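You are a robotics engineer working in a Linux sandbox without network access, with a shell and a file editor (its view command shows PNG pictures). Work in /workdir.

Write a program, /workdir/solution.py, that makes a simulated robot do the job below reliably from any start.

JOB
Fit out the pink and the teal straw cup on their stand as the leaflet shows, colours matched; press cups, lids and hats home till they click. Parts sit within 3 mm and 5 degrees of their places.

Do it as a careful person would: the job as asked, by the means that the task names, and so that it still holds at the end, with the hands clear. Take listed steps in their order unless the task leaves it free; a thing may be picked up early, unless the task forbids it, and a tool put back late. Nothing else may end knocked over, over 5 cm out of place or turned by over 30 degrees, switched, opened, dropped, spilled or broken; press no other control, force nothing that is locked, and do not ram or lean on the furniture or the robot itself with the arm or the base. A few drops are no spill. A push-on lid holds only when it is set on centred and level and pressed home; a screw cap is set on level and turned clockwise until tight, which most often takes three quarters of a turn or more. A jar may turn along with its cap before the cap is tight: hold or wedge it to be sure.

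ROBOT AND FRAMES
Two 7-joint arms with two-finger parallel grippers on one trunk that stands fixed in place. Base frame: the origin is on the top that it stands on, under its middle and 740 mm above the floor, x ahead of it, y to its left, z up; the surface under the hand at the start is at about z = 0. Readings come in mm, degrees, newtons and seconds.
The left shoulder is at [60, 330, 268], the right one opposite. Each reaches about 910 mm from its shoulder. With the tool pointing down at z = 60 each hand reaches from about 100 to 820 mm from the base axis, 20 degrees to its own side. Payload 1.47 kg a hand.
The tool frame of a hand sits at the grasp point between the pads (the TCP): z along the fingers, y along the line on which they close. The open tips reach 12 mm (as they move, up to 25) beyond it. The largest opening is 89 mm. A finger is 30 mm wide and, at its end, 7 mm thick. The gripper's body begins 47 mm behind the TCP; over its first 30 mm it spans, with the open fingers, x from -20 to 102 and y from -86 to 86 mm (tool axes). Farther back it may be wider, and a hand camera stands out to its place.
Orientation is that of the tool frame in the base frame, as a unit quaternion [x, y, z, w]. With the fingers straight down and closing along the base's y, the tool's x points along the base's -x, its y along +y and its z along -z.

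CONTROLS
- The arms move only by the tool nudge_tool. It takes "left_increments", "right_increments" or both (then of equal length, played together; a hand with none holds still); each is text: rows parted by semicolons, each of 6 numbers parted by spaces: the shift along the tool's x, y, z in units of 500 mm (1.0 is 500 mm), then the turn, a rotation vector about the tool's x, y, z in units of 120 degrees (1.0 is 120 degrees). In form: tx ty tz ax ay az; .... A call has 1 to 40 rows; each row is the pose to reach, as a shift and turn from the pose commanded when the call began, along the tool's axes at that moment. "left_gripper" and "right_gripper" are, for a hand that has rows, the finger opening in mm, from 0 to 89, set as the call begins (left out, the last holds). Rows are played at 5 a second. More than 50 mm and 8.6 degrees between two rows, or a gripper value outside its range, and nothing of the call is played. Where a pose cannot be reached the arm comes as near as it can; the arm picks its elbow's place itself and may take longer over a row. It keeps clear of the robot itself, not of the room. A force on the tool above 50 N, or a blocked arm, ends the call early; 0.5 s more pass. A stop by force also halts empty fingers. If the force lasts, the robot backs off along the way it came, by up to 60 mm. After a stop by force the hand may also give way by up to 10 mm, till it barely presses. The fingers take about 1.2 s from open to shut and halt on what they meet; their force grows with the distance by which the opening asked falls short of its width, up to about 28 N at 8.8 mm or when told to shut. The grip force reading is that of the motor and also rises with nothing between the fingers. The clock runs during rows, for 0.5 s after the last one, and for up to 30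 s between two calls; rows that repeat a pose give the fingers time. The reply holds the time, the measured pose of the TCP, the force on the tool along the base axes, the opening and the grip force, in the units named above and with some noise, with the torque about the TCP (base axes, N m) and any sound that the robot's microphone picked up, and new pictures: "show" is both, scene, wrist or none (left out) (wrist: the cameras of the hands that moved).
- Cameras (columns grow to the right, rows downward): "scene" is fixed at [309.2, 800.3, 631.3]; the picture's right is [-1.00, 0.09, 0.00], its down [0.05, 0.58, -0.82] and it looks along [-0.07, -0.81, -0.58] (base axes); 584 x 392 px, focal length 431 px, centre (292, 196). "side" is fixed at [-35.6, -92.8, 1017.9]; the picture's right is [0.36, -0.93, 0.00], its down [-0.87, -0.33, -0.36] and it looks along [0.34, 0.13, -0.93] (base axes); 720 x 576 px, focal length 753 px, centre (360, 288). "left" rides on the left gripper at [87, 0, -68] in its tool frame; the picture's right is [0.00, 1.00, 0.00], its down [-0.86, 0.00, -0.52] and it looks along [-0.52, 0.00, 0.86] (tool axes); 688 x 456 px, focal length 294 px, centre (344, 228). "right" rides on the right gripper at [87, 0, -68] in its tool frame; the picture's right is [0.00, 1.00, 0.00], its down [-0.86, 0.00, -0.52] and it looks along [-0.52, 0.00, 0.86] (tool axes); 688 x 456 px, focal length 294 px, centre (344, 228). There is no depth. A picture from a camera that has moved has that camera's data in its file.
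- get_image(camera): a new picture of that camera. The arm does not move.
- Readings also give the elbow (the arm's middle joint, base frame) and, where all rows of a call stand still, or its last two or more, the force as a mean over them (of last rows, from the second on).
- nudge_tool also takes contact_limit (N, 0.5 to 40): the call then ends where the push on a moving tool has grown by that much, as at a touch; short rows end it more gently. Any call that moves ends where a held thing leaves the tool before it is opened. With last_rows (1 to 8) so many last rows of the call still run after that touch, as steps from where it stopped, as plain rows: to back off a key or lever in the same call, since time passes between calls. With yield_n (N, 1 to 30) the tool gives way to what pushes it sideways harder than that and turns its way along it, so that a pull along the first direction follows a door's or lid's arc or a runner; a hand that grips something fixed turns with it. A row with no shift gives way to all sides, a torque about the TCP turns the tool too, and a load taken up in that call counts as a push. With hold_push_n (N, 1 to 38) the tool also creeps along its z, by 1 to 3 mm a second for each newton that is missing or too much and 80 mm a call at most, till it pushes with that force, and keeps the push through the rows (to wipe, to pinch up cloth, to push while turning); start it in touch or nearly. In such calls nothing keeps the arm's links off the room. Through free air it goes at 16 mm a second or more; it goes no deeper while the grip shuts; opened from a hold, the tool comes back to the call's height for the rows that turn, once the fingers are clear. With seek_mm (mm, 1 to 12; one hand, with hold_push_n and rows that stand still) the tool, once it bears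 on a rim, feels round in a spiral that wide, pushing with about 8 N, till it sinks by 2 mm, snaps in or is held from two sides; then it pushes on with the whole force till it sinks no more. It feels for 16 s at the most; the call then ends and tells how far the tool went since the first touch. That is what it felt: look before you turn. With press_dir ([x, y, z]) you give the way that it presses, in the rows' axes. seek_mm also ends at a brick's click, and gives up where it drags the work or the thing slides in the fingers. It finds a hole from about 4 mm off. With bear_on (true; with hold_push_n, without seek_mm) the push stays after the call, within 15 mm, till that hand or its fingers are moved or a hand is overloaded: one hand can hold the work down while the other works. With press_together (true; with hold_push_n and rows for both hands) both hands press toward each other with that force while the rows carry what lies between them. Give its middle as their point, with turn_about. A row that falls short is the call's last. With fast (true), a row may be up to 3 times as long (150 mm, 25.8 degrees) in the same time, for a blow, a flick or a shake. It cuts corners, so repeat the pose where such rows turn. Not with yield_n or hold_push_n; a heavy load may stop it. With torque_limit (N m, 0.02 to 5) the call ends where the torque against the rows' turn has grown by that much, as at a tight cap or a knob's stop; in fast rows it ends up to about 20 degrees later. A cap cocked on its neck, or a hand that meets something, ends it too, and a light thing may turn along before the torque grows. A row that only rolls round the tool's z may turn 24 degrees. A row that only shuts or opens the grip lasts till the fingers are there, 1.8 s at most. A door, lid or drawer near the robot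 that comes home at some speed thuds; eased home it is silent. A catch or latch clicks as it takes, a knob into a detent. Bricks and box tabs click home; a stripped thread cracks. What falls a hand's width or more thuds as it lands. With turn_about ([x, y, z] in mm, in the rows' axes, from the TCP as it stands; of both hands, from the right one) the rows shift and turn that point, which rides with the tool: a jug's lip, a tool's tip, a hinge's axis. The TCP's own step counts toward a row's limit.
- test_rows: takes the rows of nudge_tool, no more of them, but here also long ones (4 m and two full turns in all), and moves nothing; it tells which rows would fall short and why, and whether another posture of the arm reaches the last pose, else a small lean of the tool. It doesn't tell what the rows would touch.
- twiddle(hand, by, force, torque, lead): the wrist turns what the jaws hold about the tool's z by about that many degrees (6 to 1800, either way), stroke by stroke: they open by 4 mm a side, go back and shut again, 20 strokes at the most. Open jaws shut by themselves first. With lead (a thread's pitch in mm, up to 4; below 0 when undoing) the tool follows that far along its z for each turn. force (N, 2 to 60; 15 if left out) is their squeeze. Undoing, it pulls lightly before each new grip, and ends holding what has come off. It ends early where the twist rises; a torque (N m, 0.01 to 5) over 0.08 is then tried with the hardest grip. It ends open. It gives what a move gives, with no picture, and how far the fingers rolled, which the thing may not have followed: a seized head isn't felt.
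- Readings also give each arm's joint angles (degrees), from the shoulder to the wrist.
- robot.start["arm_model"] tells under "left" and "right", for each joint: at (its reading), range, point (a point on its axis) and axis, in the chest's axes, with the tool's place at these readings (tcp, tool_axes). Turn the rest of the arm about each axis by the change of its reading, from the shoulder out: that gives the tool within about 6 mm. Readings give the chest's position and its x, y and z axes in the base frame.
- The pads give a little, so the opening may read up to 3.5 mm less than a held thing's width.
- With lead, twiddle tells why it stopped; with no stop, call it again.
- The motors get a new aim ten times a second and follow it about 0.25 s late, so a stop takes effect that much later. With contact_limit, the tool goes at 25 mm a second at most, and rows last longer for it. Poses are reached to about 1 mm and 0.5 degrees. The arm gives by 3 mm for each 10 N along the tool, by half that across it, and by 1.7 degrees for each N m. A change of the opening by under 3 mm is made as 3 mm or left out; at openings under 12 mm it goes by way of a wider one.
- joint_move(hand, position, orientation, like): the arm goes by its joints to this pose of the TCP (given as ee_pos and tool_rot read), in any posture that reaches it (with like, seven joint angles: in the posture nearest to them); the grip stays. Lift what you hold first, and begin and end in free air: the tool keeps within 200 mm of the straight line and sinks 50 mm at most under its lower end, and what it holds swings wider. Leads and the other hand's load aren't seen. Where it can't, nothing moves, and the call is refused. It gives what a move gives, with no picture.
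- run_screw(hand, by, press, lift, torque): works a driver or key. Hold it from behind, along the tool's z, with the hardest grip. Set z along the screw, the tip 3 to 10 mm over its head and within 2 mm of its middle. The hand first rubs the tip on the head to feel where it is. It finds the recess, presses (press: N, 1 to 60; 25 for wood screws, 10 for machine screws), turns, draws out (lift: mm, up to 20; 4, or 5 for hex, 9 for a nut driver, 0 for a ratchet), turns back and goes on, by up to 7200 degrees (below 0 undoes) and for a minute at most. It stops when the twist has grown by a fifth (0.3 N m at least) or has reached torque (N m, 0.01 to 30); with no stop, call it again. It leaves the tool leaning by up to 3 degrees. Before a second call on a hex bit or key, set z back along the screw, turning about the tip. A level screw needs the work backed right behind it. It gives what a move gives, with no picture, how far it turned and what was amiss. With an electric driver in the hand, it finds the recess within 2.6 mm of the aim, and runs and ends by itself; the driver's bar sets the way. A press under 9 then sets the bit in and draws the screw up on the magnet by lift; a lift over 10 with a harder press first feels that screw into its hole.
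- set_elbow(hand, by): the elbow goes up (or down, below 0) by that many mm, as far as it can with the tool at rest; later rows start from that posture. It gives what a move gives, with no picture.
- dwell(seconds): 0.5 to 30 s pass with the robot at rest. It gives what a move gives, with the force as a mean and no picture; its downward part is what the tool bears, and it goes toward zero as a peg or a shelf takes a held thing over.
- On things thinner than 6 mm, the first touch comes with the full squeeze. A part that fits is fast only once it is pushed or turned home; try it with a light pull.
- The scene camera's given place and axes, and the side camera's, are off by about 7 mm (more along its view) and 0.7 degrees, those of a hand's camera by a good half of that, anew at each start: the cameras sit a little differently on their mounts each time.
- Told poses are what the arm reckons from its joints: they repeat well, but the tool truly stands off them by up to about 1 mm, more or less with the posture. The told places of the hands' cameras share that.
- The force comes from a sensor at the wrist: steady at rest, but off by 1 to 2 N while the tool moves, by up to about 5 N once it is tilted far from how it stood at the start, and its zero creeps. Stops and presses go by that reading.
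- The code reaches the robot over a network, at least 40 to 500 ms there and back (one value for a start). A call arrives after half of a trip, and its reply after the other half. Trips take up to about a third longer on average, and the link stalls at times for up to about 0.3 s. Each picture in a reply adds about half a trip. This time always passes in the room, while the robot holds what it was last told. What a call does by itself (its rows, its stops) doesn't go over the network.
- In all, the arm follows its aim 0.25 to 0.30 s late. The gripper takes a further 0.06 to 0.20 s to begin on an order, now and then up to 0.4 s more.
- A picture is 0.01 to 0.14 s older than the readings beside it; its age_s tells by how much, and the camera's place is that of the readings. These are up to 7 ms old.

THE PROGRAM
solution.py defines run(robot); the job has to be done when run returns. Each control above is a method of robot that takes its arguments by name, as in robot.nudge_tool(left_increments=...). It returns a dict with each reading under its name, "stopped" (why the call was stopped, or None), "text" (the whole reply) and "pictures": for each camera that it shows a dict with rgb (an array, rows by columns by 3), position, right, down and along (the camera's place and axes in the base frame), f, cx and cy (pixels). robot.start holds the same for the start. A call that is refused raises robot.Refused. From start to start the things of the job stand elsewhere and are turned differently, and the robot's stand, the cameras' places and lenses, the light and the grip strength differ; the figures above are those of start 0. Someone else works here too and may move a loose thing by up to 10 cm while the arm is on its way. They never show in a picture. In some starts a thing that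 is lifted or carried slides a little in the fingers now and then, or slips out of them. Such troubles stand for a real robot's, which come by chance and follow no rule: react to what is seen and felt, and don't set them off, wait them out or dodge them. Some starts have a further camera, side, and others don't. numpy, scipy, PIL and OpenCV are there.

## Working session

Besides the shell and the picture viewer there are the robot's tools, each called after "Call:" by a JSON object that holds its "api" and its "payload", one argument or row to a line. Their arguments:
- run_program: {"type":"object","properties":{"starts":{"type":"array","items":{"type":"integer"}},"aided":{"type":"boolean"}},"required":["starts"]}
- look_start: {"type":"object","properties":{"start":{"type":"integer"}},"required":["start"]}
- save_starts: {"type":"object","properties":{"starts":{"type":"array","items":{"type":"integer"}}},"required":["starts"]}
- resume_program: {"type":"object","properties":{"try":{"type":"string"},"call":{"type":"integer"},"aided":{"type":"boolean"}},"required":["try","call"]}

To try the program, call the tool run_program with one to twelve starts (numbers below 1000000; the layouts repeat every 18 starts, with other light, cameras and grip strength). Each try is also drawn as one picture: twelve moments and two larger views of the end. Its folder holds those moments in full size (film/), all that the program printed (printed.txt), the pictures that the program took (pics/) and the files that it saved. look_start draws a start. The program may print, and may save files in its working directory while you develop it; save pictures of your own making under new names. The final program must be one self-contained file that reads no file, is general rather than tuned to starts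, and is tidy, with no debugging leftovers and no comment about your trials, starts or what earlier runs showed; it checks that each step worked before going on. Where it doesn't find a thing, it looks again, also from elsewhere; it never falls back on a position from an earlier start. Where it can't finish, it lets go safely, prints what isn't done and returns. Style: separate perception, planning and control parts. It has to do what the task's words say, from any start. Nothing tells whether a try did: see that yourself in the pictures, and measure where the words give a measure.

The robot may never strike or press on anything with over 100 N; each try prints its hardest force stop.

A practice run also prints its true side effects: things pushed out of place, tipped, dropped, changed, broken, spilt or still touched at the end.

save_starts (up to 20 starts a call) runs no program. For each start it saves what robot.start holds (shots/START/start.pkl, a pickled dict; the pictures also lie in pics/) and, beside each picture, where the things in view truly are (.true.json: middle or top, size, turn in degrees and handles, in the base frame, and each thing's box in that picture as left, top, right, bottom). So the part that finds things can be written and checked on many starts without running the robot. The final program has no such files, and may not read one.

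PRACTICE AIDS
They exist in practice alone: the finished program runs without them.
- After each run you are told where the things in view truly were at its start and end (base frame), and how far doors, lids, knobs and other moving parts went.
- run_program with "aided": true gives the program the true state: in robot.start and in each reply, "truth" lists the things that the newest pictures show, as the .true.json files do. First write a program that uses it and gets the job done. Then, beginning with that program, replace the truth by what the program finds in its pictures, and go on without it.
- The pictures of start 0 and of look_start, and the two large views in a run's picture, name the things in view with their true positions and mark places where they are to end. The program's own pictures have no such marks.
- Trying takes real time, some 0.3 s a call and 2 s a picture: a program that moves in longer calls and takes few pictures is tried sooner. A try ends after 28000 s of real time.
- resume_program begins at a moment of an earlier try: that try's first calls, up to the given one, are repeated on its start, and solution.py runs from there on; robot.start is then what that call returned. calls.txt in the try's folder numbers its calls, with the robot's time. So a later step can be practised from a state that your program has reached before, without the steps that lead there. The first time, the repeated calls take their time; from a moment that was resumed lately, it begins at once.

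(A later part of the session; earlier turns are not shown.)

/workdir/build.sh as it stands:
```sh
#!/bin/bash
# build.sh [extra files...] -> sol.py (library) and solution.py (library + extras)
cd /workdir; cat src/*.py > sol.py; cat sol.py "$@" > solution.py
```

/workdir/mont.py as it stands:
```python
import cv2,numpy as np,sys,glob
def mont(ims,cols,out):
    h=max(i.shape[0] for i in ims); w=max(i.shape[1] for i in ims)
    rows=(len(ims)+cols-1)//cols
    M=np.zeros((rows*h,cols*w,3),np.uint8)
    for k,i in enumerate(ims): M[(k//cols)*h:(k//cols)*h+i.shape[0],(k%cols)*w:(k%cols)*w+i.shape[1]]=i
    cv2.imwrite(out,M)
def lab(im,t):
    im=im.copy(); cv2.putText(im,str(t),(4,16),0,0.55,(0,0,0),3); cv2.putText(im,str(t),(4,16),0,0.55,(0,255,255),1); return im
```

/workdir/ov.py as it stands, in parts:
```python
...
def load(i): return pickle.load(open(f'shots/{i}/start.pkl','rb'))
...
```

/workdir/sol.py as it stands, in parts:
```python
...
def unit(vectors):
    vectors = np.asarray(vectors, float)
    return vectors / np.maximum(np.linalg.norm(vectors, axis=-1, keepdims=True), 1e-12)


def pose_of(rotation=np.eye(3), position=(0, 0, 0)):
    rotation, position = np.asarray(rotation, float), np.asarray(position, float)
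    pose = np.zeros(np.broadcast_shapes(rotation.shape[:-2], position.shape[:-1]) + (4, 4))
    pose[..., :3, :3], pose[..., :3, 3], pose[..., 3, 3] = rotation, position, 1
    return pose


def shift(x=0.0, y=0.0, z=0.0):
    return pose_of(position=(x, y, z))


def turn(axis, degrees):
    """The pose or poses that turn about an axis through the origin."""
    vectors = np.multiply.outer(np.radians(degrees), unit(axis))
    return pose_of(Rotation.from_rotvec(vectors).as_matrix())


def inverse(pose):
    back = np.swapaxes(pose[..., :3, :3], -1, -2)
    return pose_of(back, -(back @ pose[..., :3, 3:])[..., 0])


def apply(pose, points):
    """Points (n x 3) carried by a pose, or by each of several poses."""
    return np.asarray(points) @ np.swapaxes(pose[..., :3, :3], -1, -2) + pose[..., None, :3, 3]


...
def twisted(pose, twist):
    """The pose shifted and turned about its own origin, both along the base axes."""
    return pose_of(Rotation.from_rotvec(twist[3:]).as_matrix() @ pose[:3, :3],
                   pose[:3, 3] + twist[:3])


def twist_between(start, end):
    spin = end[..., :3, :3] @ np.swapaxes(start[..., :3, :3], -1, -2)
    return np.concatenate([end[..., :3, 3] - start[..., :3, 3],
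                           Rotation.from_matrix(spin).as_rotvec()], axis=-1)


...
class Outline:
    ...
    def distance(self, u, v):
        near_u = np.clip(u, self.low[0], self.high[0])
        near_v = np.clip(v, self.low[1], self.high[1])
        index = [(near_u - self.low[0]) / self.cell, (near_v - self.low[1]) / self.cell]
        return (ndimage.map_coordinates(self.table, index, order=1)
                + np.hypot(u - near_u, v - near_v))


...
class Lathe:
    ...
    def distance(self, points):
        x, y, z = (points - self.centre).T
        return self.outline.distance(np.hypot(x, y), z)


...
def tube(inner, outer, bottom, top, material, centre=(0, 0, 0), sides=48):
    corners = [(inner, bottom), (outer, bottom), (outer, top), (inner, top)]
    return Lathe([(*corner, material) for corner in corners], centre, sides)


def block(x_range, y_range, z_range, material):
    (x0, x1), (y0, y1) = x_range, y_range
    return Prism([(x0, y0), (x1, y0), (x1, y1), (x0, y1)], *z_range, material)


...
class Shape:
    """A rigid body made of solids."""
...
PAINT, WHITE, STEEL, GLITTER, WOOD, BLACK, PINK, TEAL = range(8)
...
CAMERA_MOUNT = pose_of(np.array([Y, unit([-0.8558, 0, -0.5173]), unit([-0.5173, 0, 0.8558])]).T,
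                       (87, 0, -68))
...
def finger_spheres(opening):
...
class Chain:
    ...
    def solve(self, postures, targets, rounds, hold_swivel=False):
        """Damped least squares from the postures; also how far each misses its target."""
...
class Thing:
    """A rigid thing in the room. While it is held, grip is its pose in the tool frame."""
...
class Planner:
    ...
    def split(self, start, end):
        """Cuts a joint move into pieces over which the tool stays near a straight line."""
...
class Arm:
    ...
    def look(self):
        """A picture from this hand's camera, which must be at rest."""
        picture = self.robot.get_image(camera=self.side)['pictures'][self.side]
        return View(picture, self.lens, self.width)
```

View /workdir/v/a.png

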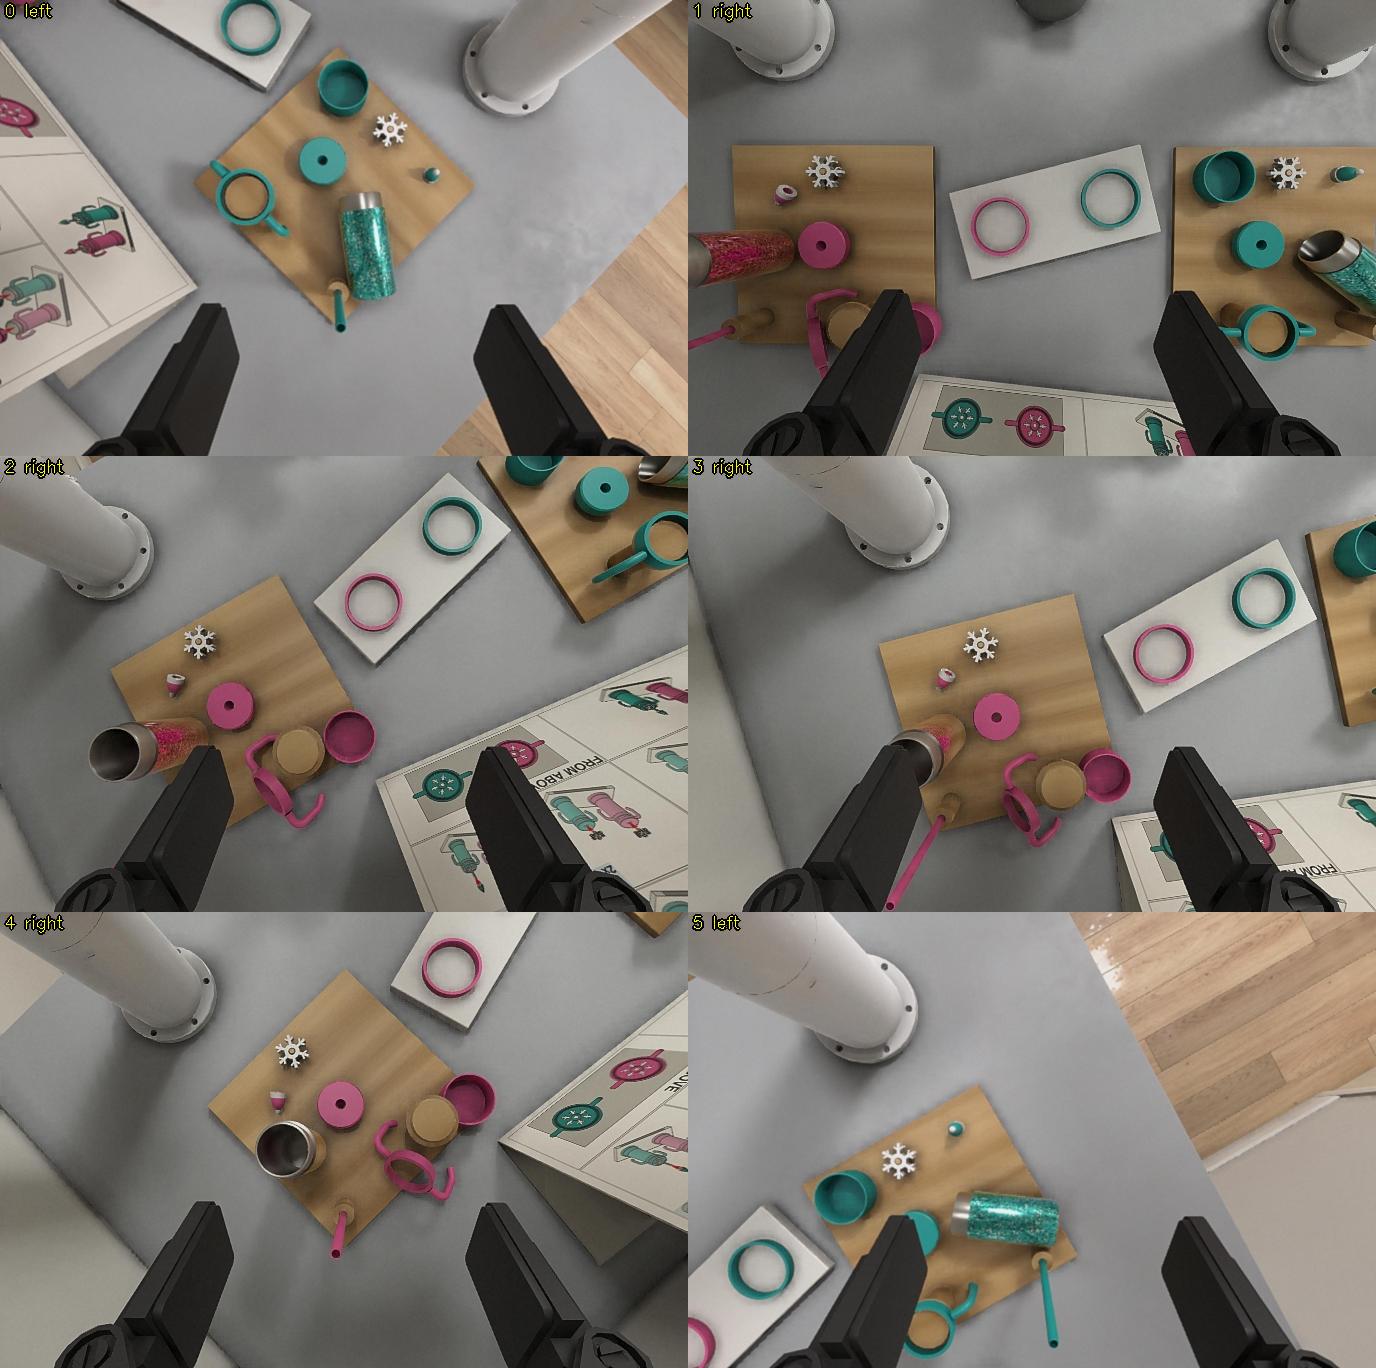

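View /workdir/v/b.png

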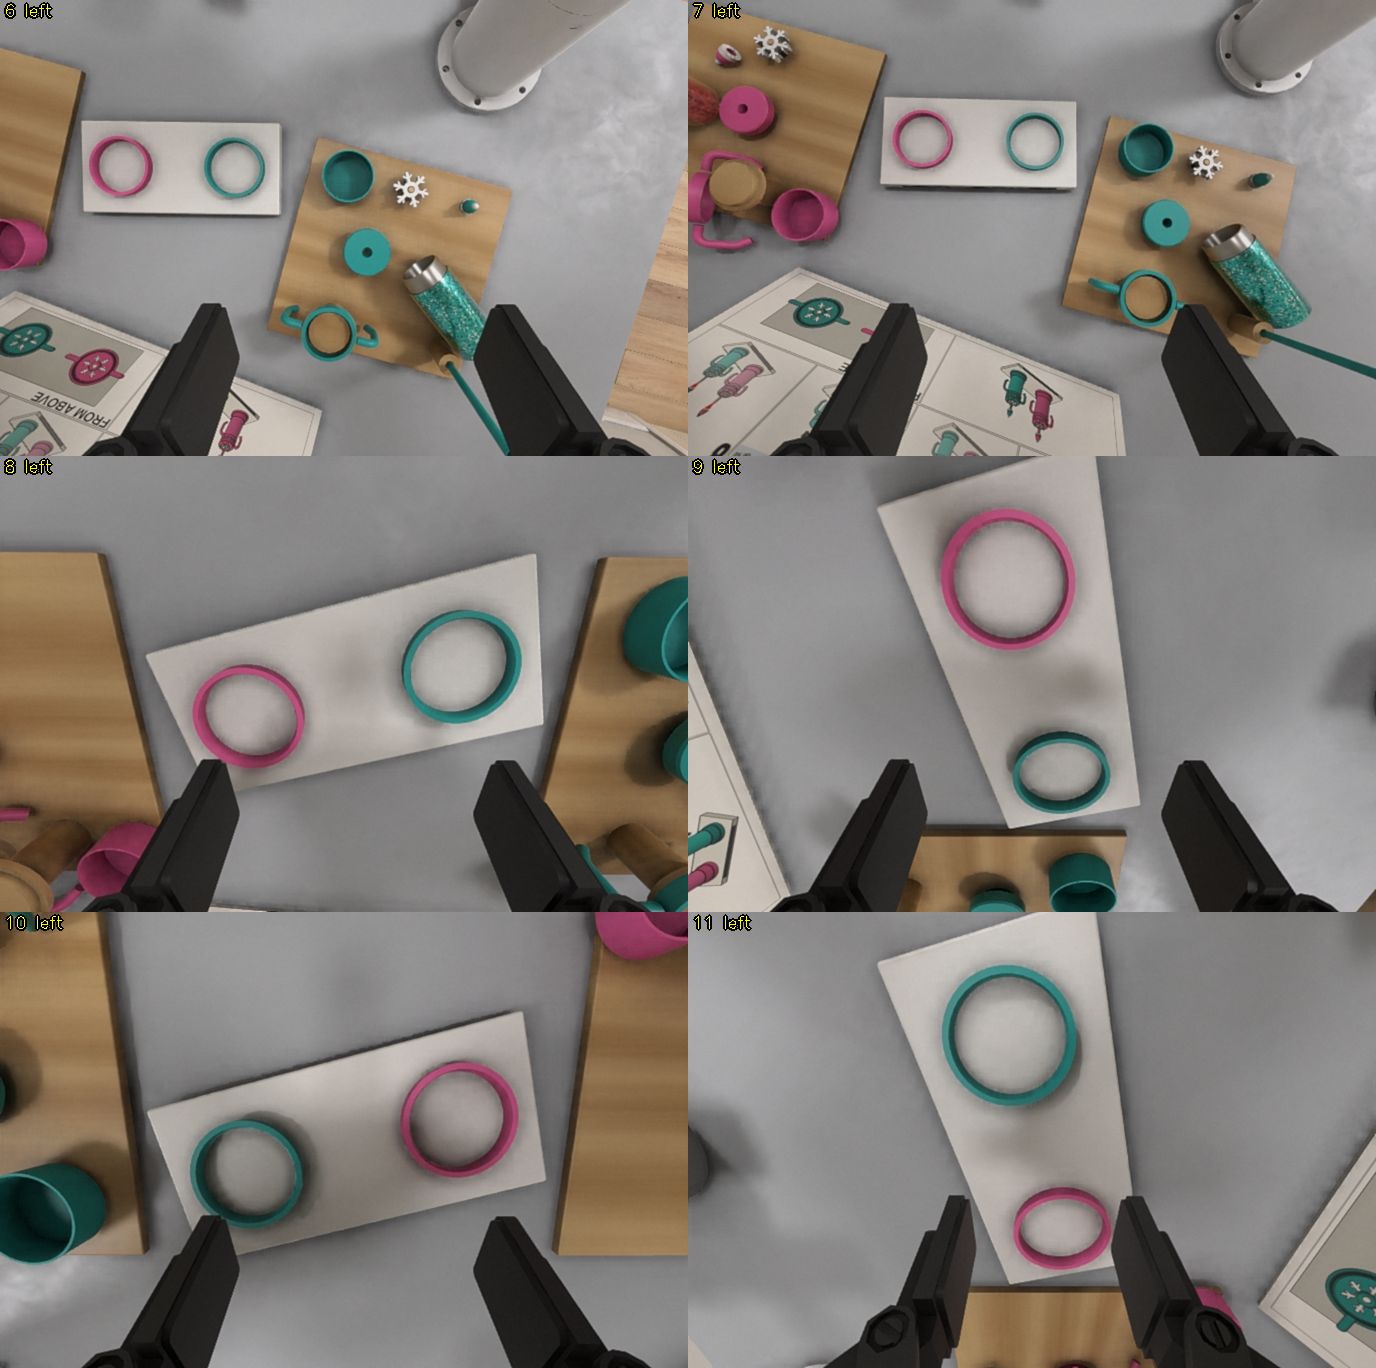

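```bash
cd /workdir && python3 - <<'E'
import pickle,cv2,numpy as np,glob
from mont import *
import sol as M
fs=sorted(glob.glob('runs/005_start1/pics/0*_right.png'))[1:10]
ims=[lab(cv2.imread(f)[40:420,114:574],f[-13:-10]) for f in fs]
mont(ims,3,'v/a.png')
for i in range(0,18,3):
    s=pickle.load(open(f'shots/{i}/start.pkl','rb'))
    for h in ('left','right'):
        p=s['pictures'][h]; C=M.pose_of(np.array([p['right'],p['down'],p['along']]).T,p['position'])
        T=M.pose_of(M.Rotation.from_quat(s[h+'_tool_rot']).as_matrix(),s[h+'_ee_pos'])
        print(i,h,(M.twist_between(M.CAMERA_MOUNT,M.inverse(T)@C)*[1,1,1,57.3,57.3,57.3]).round(2),p['f'],p['cx'],p['cy'])
E
```

```text
0 left [-0.64  1.27  0.53 -0.04 -0.02  0.01] 294.1 344.0 228.0
0 right [-1.1  -0.1  -0.6  -0.02  0.03 -0.  ] 294.1 344.0 228.0
3 left [ 0.17 -0.8   0.43  0.04  0.02 -0.03] 294.1 344.0 228.0
3 right [-0.1   0.64 -0.4   0.13  0.   -0.03] 294.1 344.0 228.0
6 left [-1.3  -1.03  0.4  -0.04  0.02  0.05] 294.1 344.0 228.0
6 right [ 0.1  -0.9  -0.5  -0.06  0.06 -0.05] 294.1 344.0 228.0
9 left [-1.4   0.3   0.6  -0.06  0.03 -0.05] 294.1 344.0 228.0
9 right [-0.56 -0.84 -0.43 -0.03  0.06 -0.14] 294.1 344.0 228.0
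12 left [-0.73  0.87  0.63  0.1   0.01  0.01] 294.1 344.0 228.0
12 right [-1.2   0.   -0.3   0.1  -0.02 -0.04] 294.1 344.0 228.0
15 left [-1.3   0.1   0.4   0.   -0.09 -0.02] 294.1 344.0 228.0
15 right [-0.4  -0.6  -0.4   0.02 -0.08 -0.02] 294.1 344.0 228.0
```

View /workdir/v/a.png

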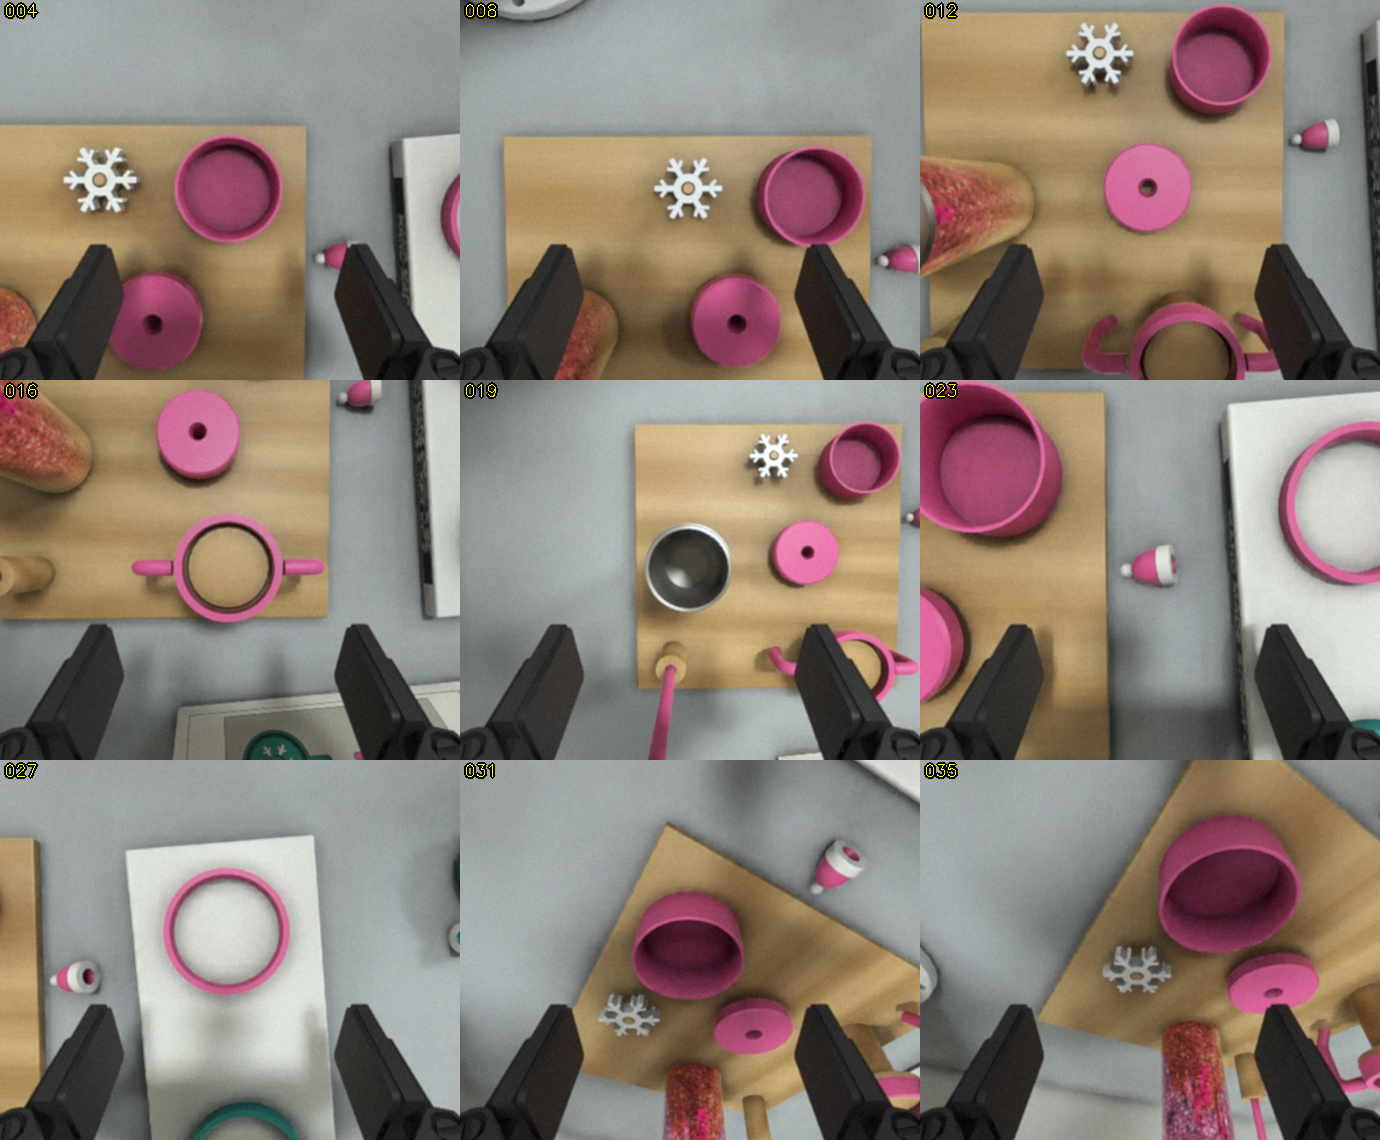

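```bash
cd /workdir && cat > src/40_perception.py <<'E'

# =====================================================================================
# Perception: pictures, and the fitting of models to their edges
# =====================================================================================

TINT = np.array([0.58, -1.0, 0.42], np.float32)   # Above 0 on pink, below on teal, 0 on wood.
TINT_SIGNS = {PINK: 1.0, TEAL: -1.0}


@dataclass(eq=False)
class Lens:
    """What is known of a hand camera: its true pose in its told frame, and its colour cast."""
    error: np.ndarray = field(default_factory=lambda: np.eye(4))
    gains: np.ndarray = None


def grey_gains(rgb):
    """Gains that make the picture's pale surfaces neutral."""
    pixels = rgb[::4, ::4].reshape(-1, 3).astype(np.float32)
    pixels = pixels[(pixels.min(1) > 70) & (pixels.max(1) < 245)]
    shares = pixels / pixels.mean(1, keepdims=True)
    cast = np.ones(3, np.float32)
    for tolerance in (0.2, 0.12, 0.08):
        pale = np.abs(shares - cast).max(1) < tolerance
        cast = np.median(shares[pale], axis=0) if pale.any() else cast
    return 1 / cast


class View:
    """A picture from a hand camera, with the pose of that hand."""

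    def __init__(self, picture, lens, tool, opening):
        axes = np.array([picture['right'], picture['down'], picture['along']]).T
        self.told = pose_of(Rotation.from_matrix(axes).as_matrix(), picture['position'])
        self.focal, self.centre = picture['f'], np.array([picture['cx'], picture['cy']]) - 0.5
        self.lens, self.tool = lens, tool
        if lens.gains is None:
            lens.gains = grey_gains(picture['rgb'])
        self.rgb = cv2.GaussianBlur(picture['rgb'] * lens.gains, (0, 0), 0.55)
        self.size = np.array(self.rgb.shape[1::-1])
        self.fingers = finger_spheres(opening)
        self.fingers[:, :3] = apply(tool, self.fingers[:, :3])

    @property
    def camera(self):
        return self.told @ self.lens.error

    def project(self, points):
        """Pixels and depths."""
        camera = self.camera
        local = (points - camera[:3, 3]) @ camera[:3, :3]
        depth = np.maximum(local[..., 2], 1e-3)
        return self.centre + self.focal * local[..., :2] / depth[..., None], depth

    def rays(self, pixels):
        local = np.concatenate([(pixels - self.centre) / self.focal,
                                np.ones_like(pixels[..., :1])], -1)
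        return unit(local @ self.camera[:3, :3].T)

    def inside(self, pixels, margin=0.0):
        return ((pixels >= margin) & (pixels <= self.size - 1 - margin)).all(-1)

    def hidden(self, points, things):
        """Which points the fingers or the things hide."""
        to_eye = self.camera[:3, 3] - points
        lengths = np.linalg.norm(to_eye, axis=1)
        to_eye = to_eye / lengths[:, None]
        offsets = self.fingers[:, :3] - points[:, None]
        along = np.einsum('nki,ni->nk', offsets, to_eye)
        aside = np.einsum('nki,nki->nk', offsets, offsets) - np.maximum(along, 0) ** 2
        hidden = (aside < (self.fingers[:, 3] + 2.0) ** 2).any(1)
        for thing in things:
            back = inverse(thing.pose)
            starts, ways = apply(back, points), to_eye @ back[:3, :3].T
            ways[np.abs(ways) < 1e-9] = 1e-9
            walls = (np.array([thing.shape.low, thing.shape.high])[:, None] - starts) / ways
            enter = np.maximum(walls.min(0).max(1), 0.8)
            leave = np.minimum(walls.max(0).min(1), lengths)
            rays = np.flatnonzero((enter < leave) & ~hidden)
            travel = enter[rays]
            while len(rays):
                gap = thing.shape.distance(starts[rays] + ways[rays] * travel[:, None])
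                hidden[rays[gap < -0.25]] = True
                travel = travel + np.maximum(gap, 0) + 1.2
                going = (gap >= -0.25) & (travel < leave[rays])
                rays, travel = rays[going], travel[going]
        return hidden


@dataclass
class Contour:
    """The edge points of a thing that a view shows, and what lies on their two sides."""
    view: View
    thing: Thing
    points: np.ndarray      # In the thing's frame.
    across: np.ndarray      # In the picture, toward the inner side.
    inner: np.ndarray
    outer: np.ndarray       # -1 where the background shows.
    shade: np.ndarray       # 1 where the inner side is the brighter, -1 where the darker.


def contour_of(thing, view, things, spacing=3.0):
    edges, pose = thing.shape.edges, thing.pose
    eye = apply(inverse(pose), [view.camera[:3, 3]])[0]
    facing = np.einsum('nki,ni->nk', edges.normals, unit(eye - edges.point))
    rises = edges.normals @ pose[2, :3]
    first = np.where((facing > 0).all(1), rises.argmax(1), facing.argmax(1))
    rows = np.arange(len(first))
    inner, outer = edges.materials[rows, first], edges.materials[rows, 1 - first]
    convex = np.sum(edges.normals[:, 0] * edges.inward[:, 1], axis=1) < 1e-6
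    silhouette = (facing.max(1) > 0) & (facing.min(1) <= 0) & convex
    crease = (facing.min(1) > 0.1) & ((inner != outer) | (np.ptp(rises, axis=1) > 0.55))
    pixels, depth = view.project(apply(pose, edges.point))
    chosen = np.flatnonzero((silhouette | crease) & view.inside(pixels, 5) & (depth > 20))
    ahead = view.project(apply(pose, edges.point[chosen] + 0.1 * edges.tangent[chosen]))[0]
    ahead -= pixels[chosen]
    across = unit(ahead[:, ::-1] * [1, -1])
    toward = np.where(silhouette[chosen, None], -edges.normals[chosen].sum(1),
                      edges.inward[chosen, first[chosen]])
    beside = view.project(apply(pose, edges.point[chosen] + 0.1 * unit(toward)))[0] - pixels[chosen]
    across *= np.sign(np.sum(across * beside, axis=1))[:, None]
    drawn_out = np.linalg.norm(ahead, axis=1) * depth[chosen] / view.focal > 0.025
    chosen, across = chosen[drawn_out], across[drawn_out]
    cells = np.c_[np.floor(pixels[chosen] / spacing), np.round(across)]
    sparse = np.unique(cells, axis=0, return_index=True)[1]
    chosen, across = chosen[sparse], across[sparse]
    seen = ~view.hidden(apply(pose, edges.point[chosen]), things)
    chosen, across = chosen[seen], across[seen]
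    inner, outer = (np.where(side == PAINT, thing.colour or WHITE, side) for side in (inner, outer))
    shade = np.where(crease | (rises[rows, first] > 0.5), 1.0, -1.0)
    return Contour(view, thing, edges.point[chosen], across, inner[chosen],
                   np.where(silhouette, -1, outer)[chosen], shade[chosen])


def tint_sign(materials, colour):
    signs = np.select([materials == PINK, materials == TEAL], [1.0, -1.0], 0.0)
    return np.where(materials == GLITTER, TINT_SIGNS.get(colour, 0.0), signs)[:, None]


def edge_strengths(contour, colours):
    """How well each place on the search lines looks like the edge that the model has there."""
    slopes = colours[:, 4:] - colours[:, :-4]
    slopes = (slopes[:, 1:-1] + colours[:, 4:-2] - colours[:, 2:-4]) / 1.6
    outside, inside = colours[:, :-6], colours[:, 6:]
    scale = (outside.mean(-1) + inside.mean(-1)) / 2 + 25
    tint_slope, light_slope = slopes @ TINT / scale, slopes.mean(-1) / scale
    any_slope = np.linalg.norm(slopes, axis=-1) / scale / np.sqrt(3)
    inner_sign = tint_sign(contour.inner, contour.thing.colour)
    outer_sign = tint_sign(contour.outer, contour.thing.colour)
    tinted_inside, tinted_outside = (np.clip(inner_sign * (side @ TINT) / (side.mean(-1) + 15) / 0.3,
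                                             0, 1) for side in (inside, outside))
    colour_edge = np.sign(inner_sign - outer_sign) * tint_slope
    shading = contour.shade[:, None] * light_slope * tinted_inside * tinted_outside ** 2
    inner, outer = contour.inner[:, None], contour.outer[:, None]
    whiteness = (inside.min(-1) / (inside.max(-1) + 1)) ** 2
    return np.select(
        [(inner_sign != 0) & (inner == outer), (inner == GLITTER) & (outer < 0),
         (inner_sign != 0) & (outer < 0), inner_sign != outer_sign,
         (inner == WHITE) & (contour.shade[:, None] > 0), inner == WHITE],
        [1.2 * shading, np.maximum(colour_edge, 0) + 0.4 * any_slope,
         np.maximum(colour_edge * tinted_inside, 1.2 * shading), colour_edge,
         np.where(light_slope > 0, any_slope, 0) * whiteness, 0.6 * any_slope * whiteness],
        0.7 * any_slope)


def find_edges(contour, reach):
    """Where the picture has each edge, within reach pixels of the model's, and how clearly."""
    view = contour.view
    pixels = view.project(apply(contour.thing.pose, contour.points))[0]
    steps = np.arange(-np.ceil(2 * reach) - 4, np.ceil(2 * reach) + 5) / 2
    lines = pixels[:, None] + steps[:, None] * contour.across[:, None]
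    along = contour.across[:, None, ::-1] * [1, -1]
    colours = np.mean([cv2.remap(view.rgb, (lines + side * along).astype(np.float32), None,
                                 cv2.INTER_LINEAR, borderMode=cv2.BORDER_REPLICATE)
                       for side in (-1.2, 0, 1.2)], axis=0)
    strengths = edge_strengths(contour, colours)
    before, here, after = strengths[:, :-2], strengths[:, 1:-1], strengths[:, 2:]
    steps = steps[4:-4]
    peaks = np.where((here >= before) & (here > after), np.clip(here, 0, None), 0)
    rows = np.arange(len(pixels))
    best = (np.sqrt(peaks) * np.exp(-0.7 * (steps / reach) ** 2)).argmax(1)
    before, here, after = before[rows, best], here[rows, best], after[rows, best]
    offsets = steps[best] + 0.25 * (before - after) / np.minimum(before - 2 * here + after, -1e-6)
    clearness = np.clip((peaks[rows, best] - 0.025) / 0.12, 0, 1)
    return pixels + np.where(clearness > 0, offsets, 0)[:, None] * contour.across, clearness


@dataclass
class Belief:
    """Where a thing is expected, and how firmly: the inverse covariance of its twist."""
    thing: Thing
    pose: np.ndarray
    firmness: np.ndarray


def belief(thing, across=10.0, up=10.0, tilt=10.0, yaw=10.0, axes=np.eye(3)):
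    """A belief in a thing's present pose, with its spreads in mm and degrees."""
    spreads = np.r_[np.broadcast_to(across, 2), up, np.radians(np.r_[np.broadcast_to(tilt, 2), yaw])]
    frame = np.kron(np.eye(2), axes)
    return Belief(thing, thing.pose, frame @ np.diag(spreads ** -2.0) @ frame.T)


@dataclass
class Fit:
    """The share of a thing's expected edges that were found, their count and its covariance."""
    support: float
    count: int
    covariance: np.ndarray


EDGE_NOISE = 0.7
LENS_SPREADS = np.r_[np.full(3, 4.0), np.full(3, np.radians(0.5))]


def edge_rates(contour, found):
    """The distances from the model's edges to those found, and their rates of change
    with a twist of the thing and with a twist of the lens."""
    view, pose = contour.view, contour.thing.pose
    points = apply(pose, contour.points)
    pixels, depth = view.project(points)
    slant = np.sum(contour.across * (pixels - view.centre), axis=1)
    local = np.c_[view.focal * contour.across, -slant] / depth[:, None]
    pull = local @ view.camera[:3, :3].T
    return (np.sum((found - pixels) * contour.across, axis=1),
            np.c_[pull, np.cross(points - pose[:3, 3], pull)],
            -np.c_[local, np.cross(apply(inverse(view.camera), points), local)])


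def fit(beliefs, views, others=(), reaches=(6, 4, 2.5, 1.5, 1.5), lenses=()):
    """Moves the things, and the given lenses, till the models' edges lie on the pictures'."""
    things = [each.thing for each in beliefs]
    scene = things + [other for other in others if other not in things]
    slots = {item: np.arange(6 * k, 6 * k + 6) for k, item in enumerate([*things, *lenses])}
    for reach in reaches:
        contours = [contour_of(thing, view, scene) for view in views for thing in things]
        matches = [(each, *find_edges(each, reach)) for each in contours if len(each.points)]
        for width in (0.8 * reach, 0.5 * reach, 0.4 * reach):
            matrix, vector = np.zeros((6 * len(slots),) * 2), np.zeros(6 * len(slots))
            priors = [(each.thing, each.firmness, twist_between(each.thing.pose, each.pose))
                      for each in beliefs]
            priors += [(lens, np.diag(LENS_SPREADS ** -2), twist_between(np.eye(4), inverse(lens.error)))
                       for lens in lenses]
            for item, firmness, pull in priors:
                matrix[np.ix_(slots[item], slots[item])] += firmness
                vector[slots[item]] += firmness @ pull
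            tallies = {thing: np.zeros(2) for thing in things}
            for contour, found, clearness in matches:
                misses, rates, lens_rates = edge_rates(contour, found)
                index = slots[contour.thing]
                if contour.view.lens in slots:
                    rates, index = np.c_[rates, lens_rates], np.r_[index, slots[contour.view.lens]]
                weights = clearness / (1 + (misses / width) ** 2) ** 2 / EDGE_NOISE ** 2
                matrix[np.ix_(index, index)] += rates.T @ (rates * weights[:, None])
                vector[index] += rates.T @ (misses * weights)
                tallies[contour.thing] += clearness @ np.exp(-(misses / 1.1) ** 2), len(misses)
            step = np.linalg.solve(matrix, vector)
            for thing in things:
                thing.pose = twisted(thing.pose, step[slots[thing]])
            for lens in lenses:
                lens.error = lens.error @ twisted(np.eye(4), step[slots[lens]])
    covariance = np.linalg.inv(matrix)
    return [Fit(tallies[thing][0] / max(tallies[thing][1], 1), int(tallies[thing][1]),
                covariance[np.ix_(slots[thing], slots[thing])]) for thing in things]
E
cat > dv.py <<'E'
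"""dev helpers"""
import pickle,cv2,numpy as np,time
import sol as M
from sol import *
from mont import *
KINDS={'boot':'BOOT','cup':'CUP','ring':'HANDLES','lid':'LID','straw':'STRAW','charm':'CHARM','hat':'HAT','stand':'STAND'}
def load(path):
    st,log=pickle.load(open(path,'rb')); L={'left':Lens(),'right':Lens()}; V=[];T=[]
    for l in log:
        p=l[2]; C=pose_of(Rotation.from_matrix(np.array([p['right'],p['down'],p['along']]).T).as_matrix(),p['position'])
        tool=l[4] if len(l)>4 else C@inverse(CAMERA_MOUNT)
        v=View(p,L[l[0]],tool,l[1]); v.raw=p['rgb']; v.side=l[0]; V.append(v)
        for t in l[3] or []:
            if not any(o['name']==t['name'] and np.linalg.norm(np.subtract(o['centre'],t['centre']))<30 for o in T): T.append(t)
    return st,V,T,L
def from_truth(t):
    k=t['name'].split()[-1]
    if k not in KINDS: return None
    sh=getattr(M,KINDS[k]); col=PINK if 'pink' in t['name'] else TEAL if 'teal' in t['name'] else None
    P=shift(*t['centre'])@turn(Z,t['yaw'])@turn(Y,t['tilt'])@shift(*-sh.middle)
    return Thing(k,sh,P,col)
def overlay(view,things,scene=None,box=None,zoom=4,edges=True,reach=2):
    im=cv2.cvtColor(view.raw if hasattr(view,'raw') else np.clip(view.rgb,0,255).astype(np.uint8),cv2.COLOR_RGB2BGR)
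    if box is None: box=(0,0,im.shape[1],im.shape[0])
    x0,y0,x1,y1=[int(round(b)) for b in box]
    A=np.array([[zoom,0,-x0*zoom+(zoom-1)/2],[0,zoom,-y0*zoom+(zoom-1)/2]],float)
    out=cv2.warpAffine(im,A,(int((x1-x0)*zoom),int((y1-y0)*zoom)),flags=cv2.INTER_CUBIC)
    for t in things:
        c=contour_of(t,view,scene or things)
        if not len(c.points): continue
        px=view.project(apply(t.pose,c.points))[0]; f,cl=find_edges(c,reach)
        for p,q,w in zip(px,f,cl):
            P=A@np.r_[p,1]; Q=A@np.r_[q,1]
            if edges and w>0.2: cv2.line(out,tuple((P*16).astype(int)),tuple((Q*16).astype(int)),(0,0,255),1,cv2.LINE_AA,4)
            cv2.circle(out,tuple((P*16).astype(int)),int(16*(0.9 if zoom>=2 else 0.5)),(0,255,255) if w>0.2 else (255,80,0),-1,cv2.LINE_AA,4)
    return out
def crop(view,t,scene,size=340,pad=1.15,**k):
    px=view.project(apply(t.pose,t.shape.edges.point))[0]; c=(px.min(0)+px.max(0))/2; r=max(int(np.ptp(px,axis=0).max()/2*pad),12)
    c=np.round(c); return overlay(view,[t],scene,(c[0]-r,c[1]-r,c[0]+r,c[1]+r),size/(2*r),**k)
def tw(a,b): return (twist_between(a,b)*[1,1,1,57.3,57.3,57.3]).round(2)
np.set_printoptions(suppress=True,linewidth=160)
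E
sed -i 's/return View(picture, self.lens, self.width)/return View(picture, self.lens, self.pose, self.width)/' src/60_control.py
./build.sh; cat > t.py <<'E'
from dv import *
for n in (20,22,33):
    st,V,T,L=load(f'runs/007_start{n}/log.pkl')
    things=[x for x in map(from_truth,T) if x]
    S=[t for t in things if t.name=='stand'][0]; P0=S.pose
    t0=time.time(); r=fit([belief(S,5,0.05,0.01,5)],V,things,reaches=(10,8,6,4,2.5,1.5,1.5),lenses=list(L.values()))
    print(n,time.time()-t0,r[0].support,r[0].count,tw(P0,S.pose),[tw(np.eye(4),l.error) for l in L.values()],[l.gains for l in L.values()])
    if n==22: mont([crop(V[k],S,things,680,1.0) for k in (8,9,14,16)],2,'v/a.png')
E
python3 t.py
```

```text
20 1.2106423377990723 0.4171757554518832 11338 [ 1.06  1.45 -0.01 -0.02  0.    0.61] [array([-2.27, -1.65,  5.66,  0.46,  0.27, -0.06]), array([ 0.9 , -0.71,  8.42,  0.09,  0.29,  0.31])] [array([1.0506141, 0.9899749, 0.9629629], dtype=float32), array([1.0892019 , 0.98924726, 0.93300647], dtype=float32)]
22 1.1402647495269775 0.389753502771141 11241 [ 1.07 -1.38  0.02  0.01  0.01  0.41] [array([-3.89, -3.87,  6.86, -0.08, -0.3 , -0.36]), array([-1.64,  0.17,  4.65,  0.16, -0.31, -0.08])] [array([0.9932433, 1.0029762, 1.0023309], dtype=float32), array([0.994709  , 0.99206346, 1.0130209 ], dtype=float32)]
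33 1.1976394653320312 0.4228280526969917 11251 [-2.2  -0.3   0.02 -0.   -0.   -0.2 ] [array([-1.39,  0.86,  3.32, -0.37,  0.01, -0.27]), array([-0.65, -3.56, -8.32,  0.13, -0.03,  0.2 ])] [array([0.9948319 , 0.99145305, 1.0131578 ], dtype=float32), array([0.9827    , 0.99546486, 1.0228311 ], dtype=float32)]
```

View /workdir/v/a.png

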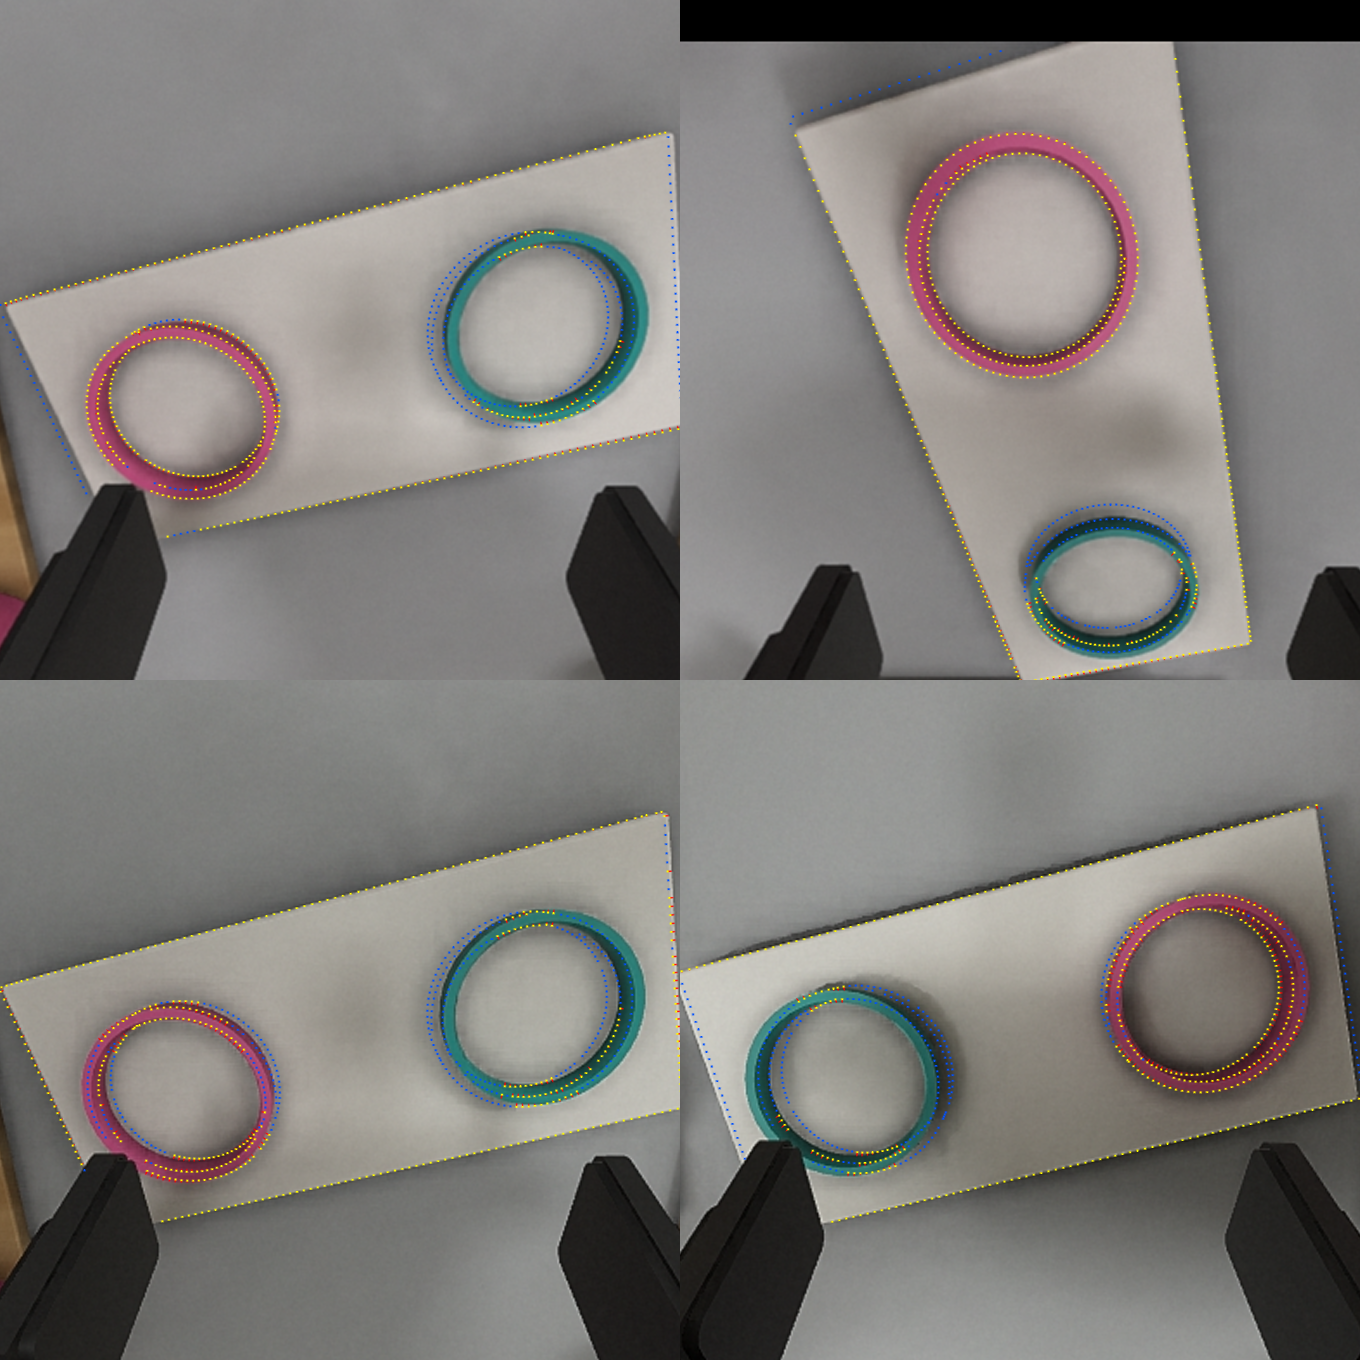

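```bash
cd /workdir && cat > dims.py <<'E'
"""joint fit of shape dimensions, poses and lenses over several scenes"""
from dv import *
from scipy.spatial import cKDTree
def fit_dims(makers,params,scenes,reaches=(6,4,3,2,1.5,1.5,1.5),free=None,sig=2.0,viewnoise=0.4,verbose=True):
    """makers: {kind: f(params)->Shape}; scenes: list of dict(beliefs,views,others,lenses)"""
    names=[k for k in params if free is None or k in free]; p0=dict(params); n=len(names)
    for reach in reaches:
        shapes={k:f(params) for k,f in makers.items()}; D={}
        for k,f in makers.items():
            d=[]
            for nm in names:
                used=set()
                for e in (1e-3,-1e-3,3e-4,-3e-4):
                    if nm not in f.keys_: d.append(np.zeros_like(shapes[k].edges.point)); break
                    s=f({**params,nm:params[nm]+e})
                    if s.edges.point.shape==shapes[k].edges.point.shape: d.append((s.edges.point-shapes[k].edges.point)/e); break
                else: print('count mismatch',nm); d.append(np.zeros_like(shapes[k].edges.point))
            D[k]=(cKDTree(shapes[k].edges.point),np.array(d))
        for sc in scenes:
            for t in [b.thing for b in sc['beliefs']]+list(sc['others']):
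                if t.name in shapes: t.shape=shapes[t.name]
        H=np.eye(n)/sig**2; g=np.array([p0[k]-params[k] for k in names])/sig**2; back=[]; allm=[]
        for sc in scenes:
            things=[b.thing for b in sc['beliefs']]; scene=things+[o for o in sc['others'] if o not in things]
            items=[*things,*sc['lenses'],*sc['views']]; sl={it:np.arange(6*k,6*k+6)+n for k,it in enumerate(items)}
            N=n+6*len(items); A=np.zeros((N,N)); b=np.zeros(N)
            def pri(it,F,pull): A[np.ix_(sl[it],sl[it])]+=F; b[sl[it]]+=F@pull
            for e in sc['beliefs']: pri(e.thing,e.firmness,twist_between(e.thing.pose,e.pose))
            for l in sc['lenses']: pri(l,np.diag(LENS_SPREADS**-2),twist_between(np.eye(4),inverse(l.error)))
            for v in sc['views']:
                if not hasattr(v,'told0'): v.told0=v.told.copy()
                pri(v,np.diag(np.r_[np.full(3,viewnoise),np.full(3,np.radians(0.1*viewnoise))]**-2),twist_between(np.eye(4),inverse(v.told)@v.told0))
                for t in things:
                    c=contour_of(t,v,scene)
                    if not len(c.points): continue
                    f,cl=find_edges(c,reach); m,r,lr=edge_rates(c,f)
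                    J=np.zeros((len(m),N)); J[:,sl[t]]=r; J[:,sl[v]]=lr
                    if v.lens in sl: J[:,sl[v.lens]]=lr
                    if t.name in D:
                        i=D[t.name][0].query(c.points)[1]; J[:,:n]=np.einsum('kni,ni->nk',D[t.name][1][:,i],r[:,:3]@t.pose[:3,:3])
                    w=cl/(1+(m/(0.7*reach))**2)**2/EDGE_NOISE**2; A+=J.T@(J*w[:,None]); b+=J.T@(m*w); allm.append(m[cl>0.5])
            Ai=np.linalg.inv(A[n:,n:]); H+=A[:n,:n]-A[:n,n:]@Ai@A[n:,:n]; g+=b[:n]-A[:n,n:]@Ai@b[n:]; back.append((sc,sl,Ai,A[n:,:n],b[n:],things))
        dp=np.linalg.solve(H,g)
        for k,x in zip(names,dp): params[k]+=x
        for sc,sl,Ai,B,b,things in back:
            s=np.r_[dp,Ai@(b-B@dp)]
            for t in things: t.pose=twisted(t.pose,s[sl[t]])
            for l in sc['lenses']: l.error=l.error@twisted(np.eye(4),s[sl[l]])
            for v in sc['views']: v.told=v.told@twisted(np.eye(4),s[sl[v]])
    m=np.concatenate(allm); sd=np.sqrt(np.diag(np.linalg.inv(H)))
    if verbose: print('n',len(m),'mad px',round(1.48*np.median(abs(m)),3),{k:f'{params[k]:.2f}±{s:.2f}' for k,s in zip(names,sd)})
    return params
def maker(keys):
    def deco(f):
        g=lambda p:f(**{k:p[k] for k in keys.split()}); g.keys_=keys.split(); return g
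    return deco
E
cat > t.py <<'E'
from dims import *
@maker('off ri ro h top lx ly')
def stand(off,ri,ro,h,top,lx,ly):
    return Shape(block((-lx,lx),(-ly,ly),(0,h),WHITE),tube(ri,ro,h,top,PINK,(-off,0,0)),tube(ri,ro,h,top,TEAL,(off,0,0)))
sc=[]
for n in (20,22,33):
    st,V,T,L=load(f'runs/007_start{n}/log.pkl')
    things=[x for x in map(from_truth,T) if x]
    S=[t for t in things if t.name=='stand'][0]; S.P0=S.pose
    sc.append(dict(beliefs=[belief(S,5,0.05,0.01,5)],views=V,others=things,lenses=list(L.values())))
p=fit_dims({'stand':stand},dict(off=68,ri=31,ro=35,h=15,top=25,lx=120.1,ly=55),sc,reaches=(12,10,8,8,6,6,4,3,2,2,1.5,1.5,1.5))
for s in sc:
    S=s['beliefs'][0].thing; print(tw(S.P0,S.pose),[tw(np.eye(4),l.error) for l in s['lenses']])
for v in sc[1]['views']: print(v.side,tw(v.told0,v.told))
s=sc[1]; mont([crop(s['views'][k],s['beliefs'][0].thing,s['others'],680,1.0) for k in (8,9,14,16)],2,'v/a.png')
E
time python3 t.py
```

```text
n 31704 mad px 0.321 {'off': '67.84±0.03', 'ri': '31.18±0.01', 'ro': '34.68±0.02', 'h': '2.24±0.08', 'top': '11.74±0.07', 'lx': '119.15±0.05', 'ly': '54.46±0.02'}
[-0.09 -0.81  0.1  -0.   -0.    0.59] [array([-1.13, -6.42, 18.54, -0.04,  0.01,  0.04]), array([ 1.86, -3.99, 19.46, -0.06,  0.08,  0.13])]
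[-0.22  0.59  0.08 -0.01 -0.    0.48] [array([-5.46, -8.3 , 19.63, -0.56,  0.05, -0.2 ]), array([-1.97, -3.36, 18.44, -0.02, -0.1 , -0.19])]
[-0.23 -0.21  0.09 -0.01  0.01 -0.2 ] [array([-1.73, -2.7 , 16.43, -0.58,  0.06, -0.3 ]), array([-0.55, -7.43,  4.25, -0.21, -0.05,  0.12])]
left [ 0.47  0.44 -0.05  0.03 -0.03  0.01]
right [ 0.25  0.32 -0.77  0.01 -0.02  0.  ]
right [ 1.53 -0.79  0.23 -0.01 -0.08  0.02]
right [ 0.43 -0.26 -0.01 -0.01 -0.01 -0.02]
right [ 0.8  -0.49 -0.11 -0.03 -0.05 -0.03]
left [ 0.   -0.87  0.08 -0.03 -0.    0.  ]
left [ 0.29 -0.34 -0.54  0.   -0.02  0.01]
left [ 1.22  0.25 -0.42  0.02 -0.08  0.03]
left [-1.46 -0.09 -0.2  -0.01  0.08 -0.02]
left [-0.74 -2.68 -0.41 -0.1   0.01  0.  ]
left [-1.26 -0.58 -0.08 -0.05  0.03 -0.02]
left [-0.16  1.93 -0.34  0.12  0.01  0.01]
left [ 1.63  0.06 -0.58 -0.01 -0.07 -0.01]
left [ 0.3   0.39 -0.05  0.03 -0.02  0.  ]
right [-1.72  0.37 -0.41  0.01  0.07  0.02]
right [-0.55 -1.54 -0.49 -0.08 -0.01 -0.01]
right [-1.45  0.52 -0.28  0.03  0.05 -0.01]
right [-1.16  3.1  -0.27  0.12  0.04  0.01]
right [ 1.57  0.26 -0.51  0.01 -0.06  0.01]
real	0m11.986s
user	0m20.605s
sys	0m0.290s
```

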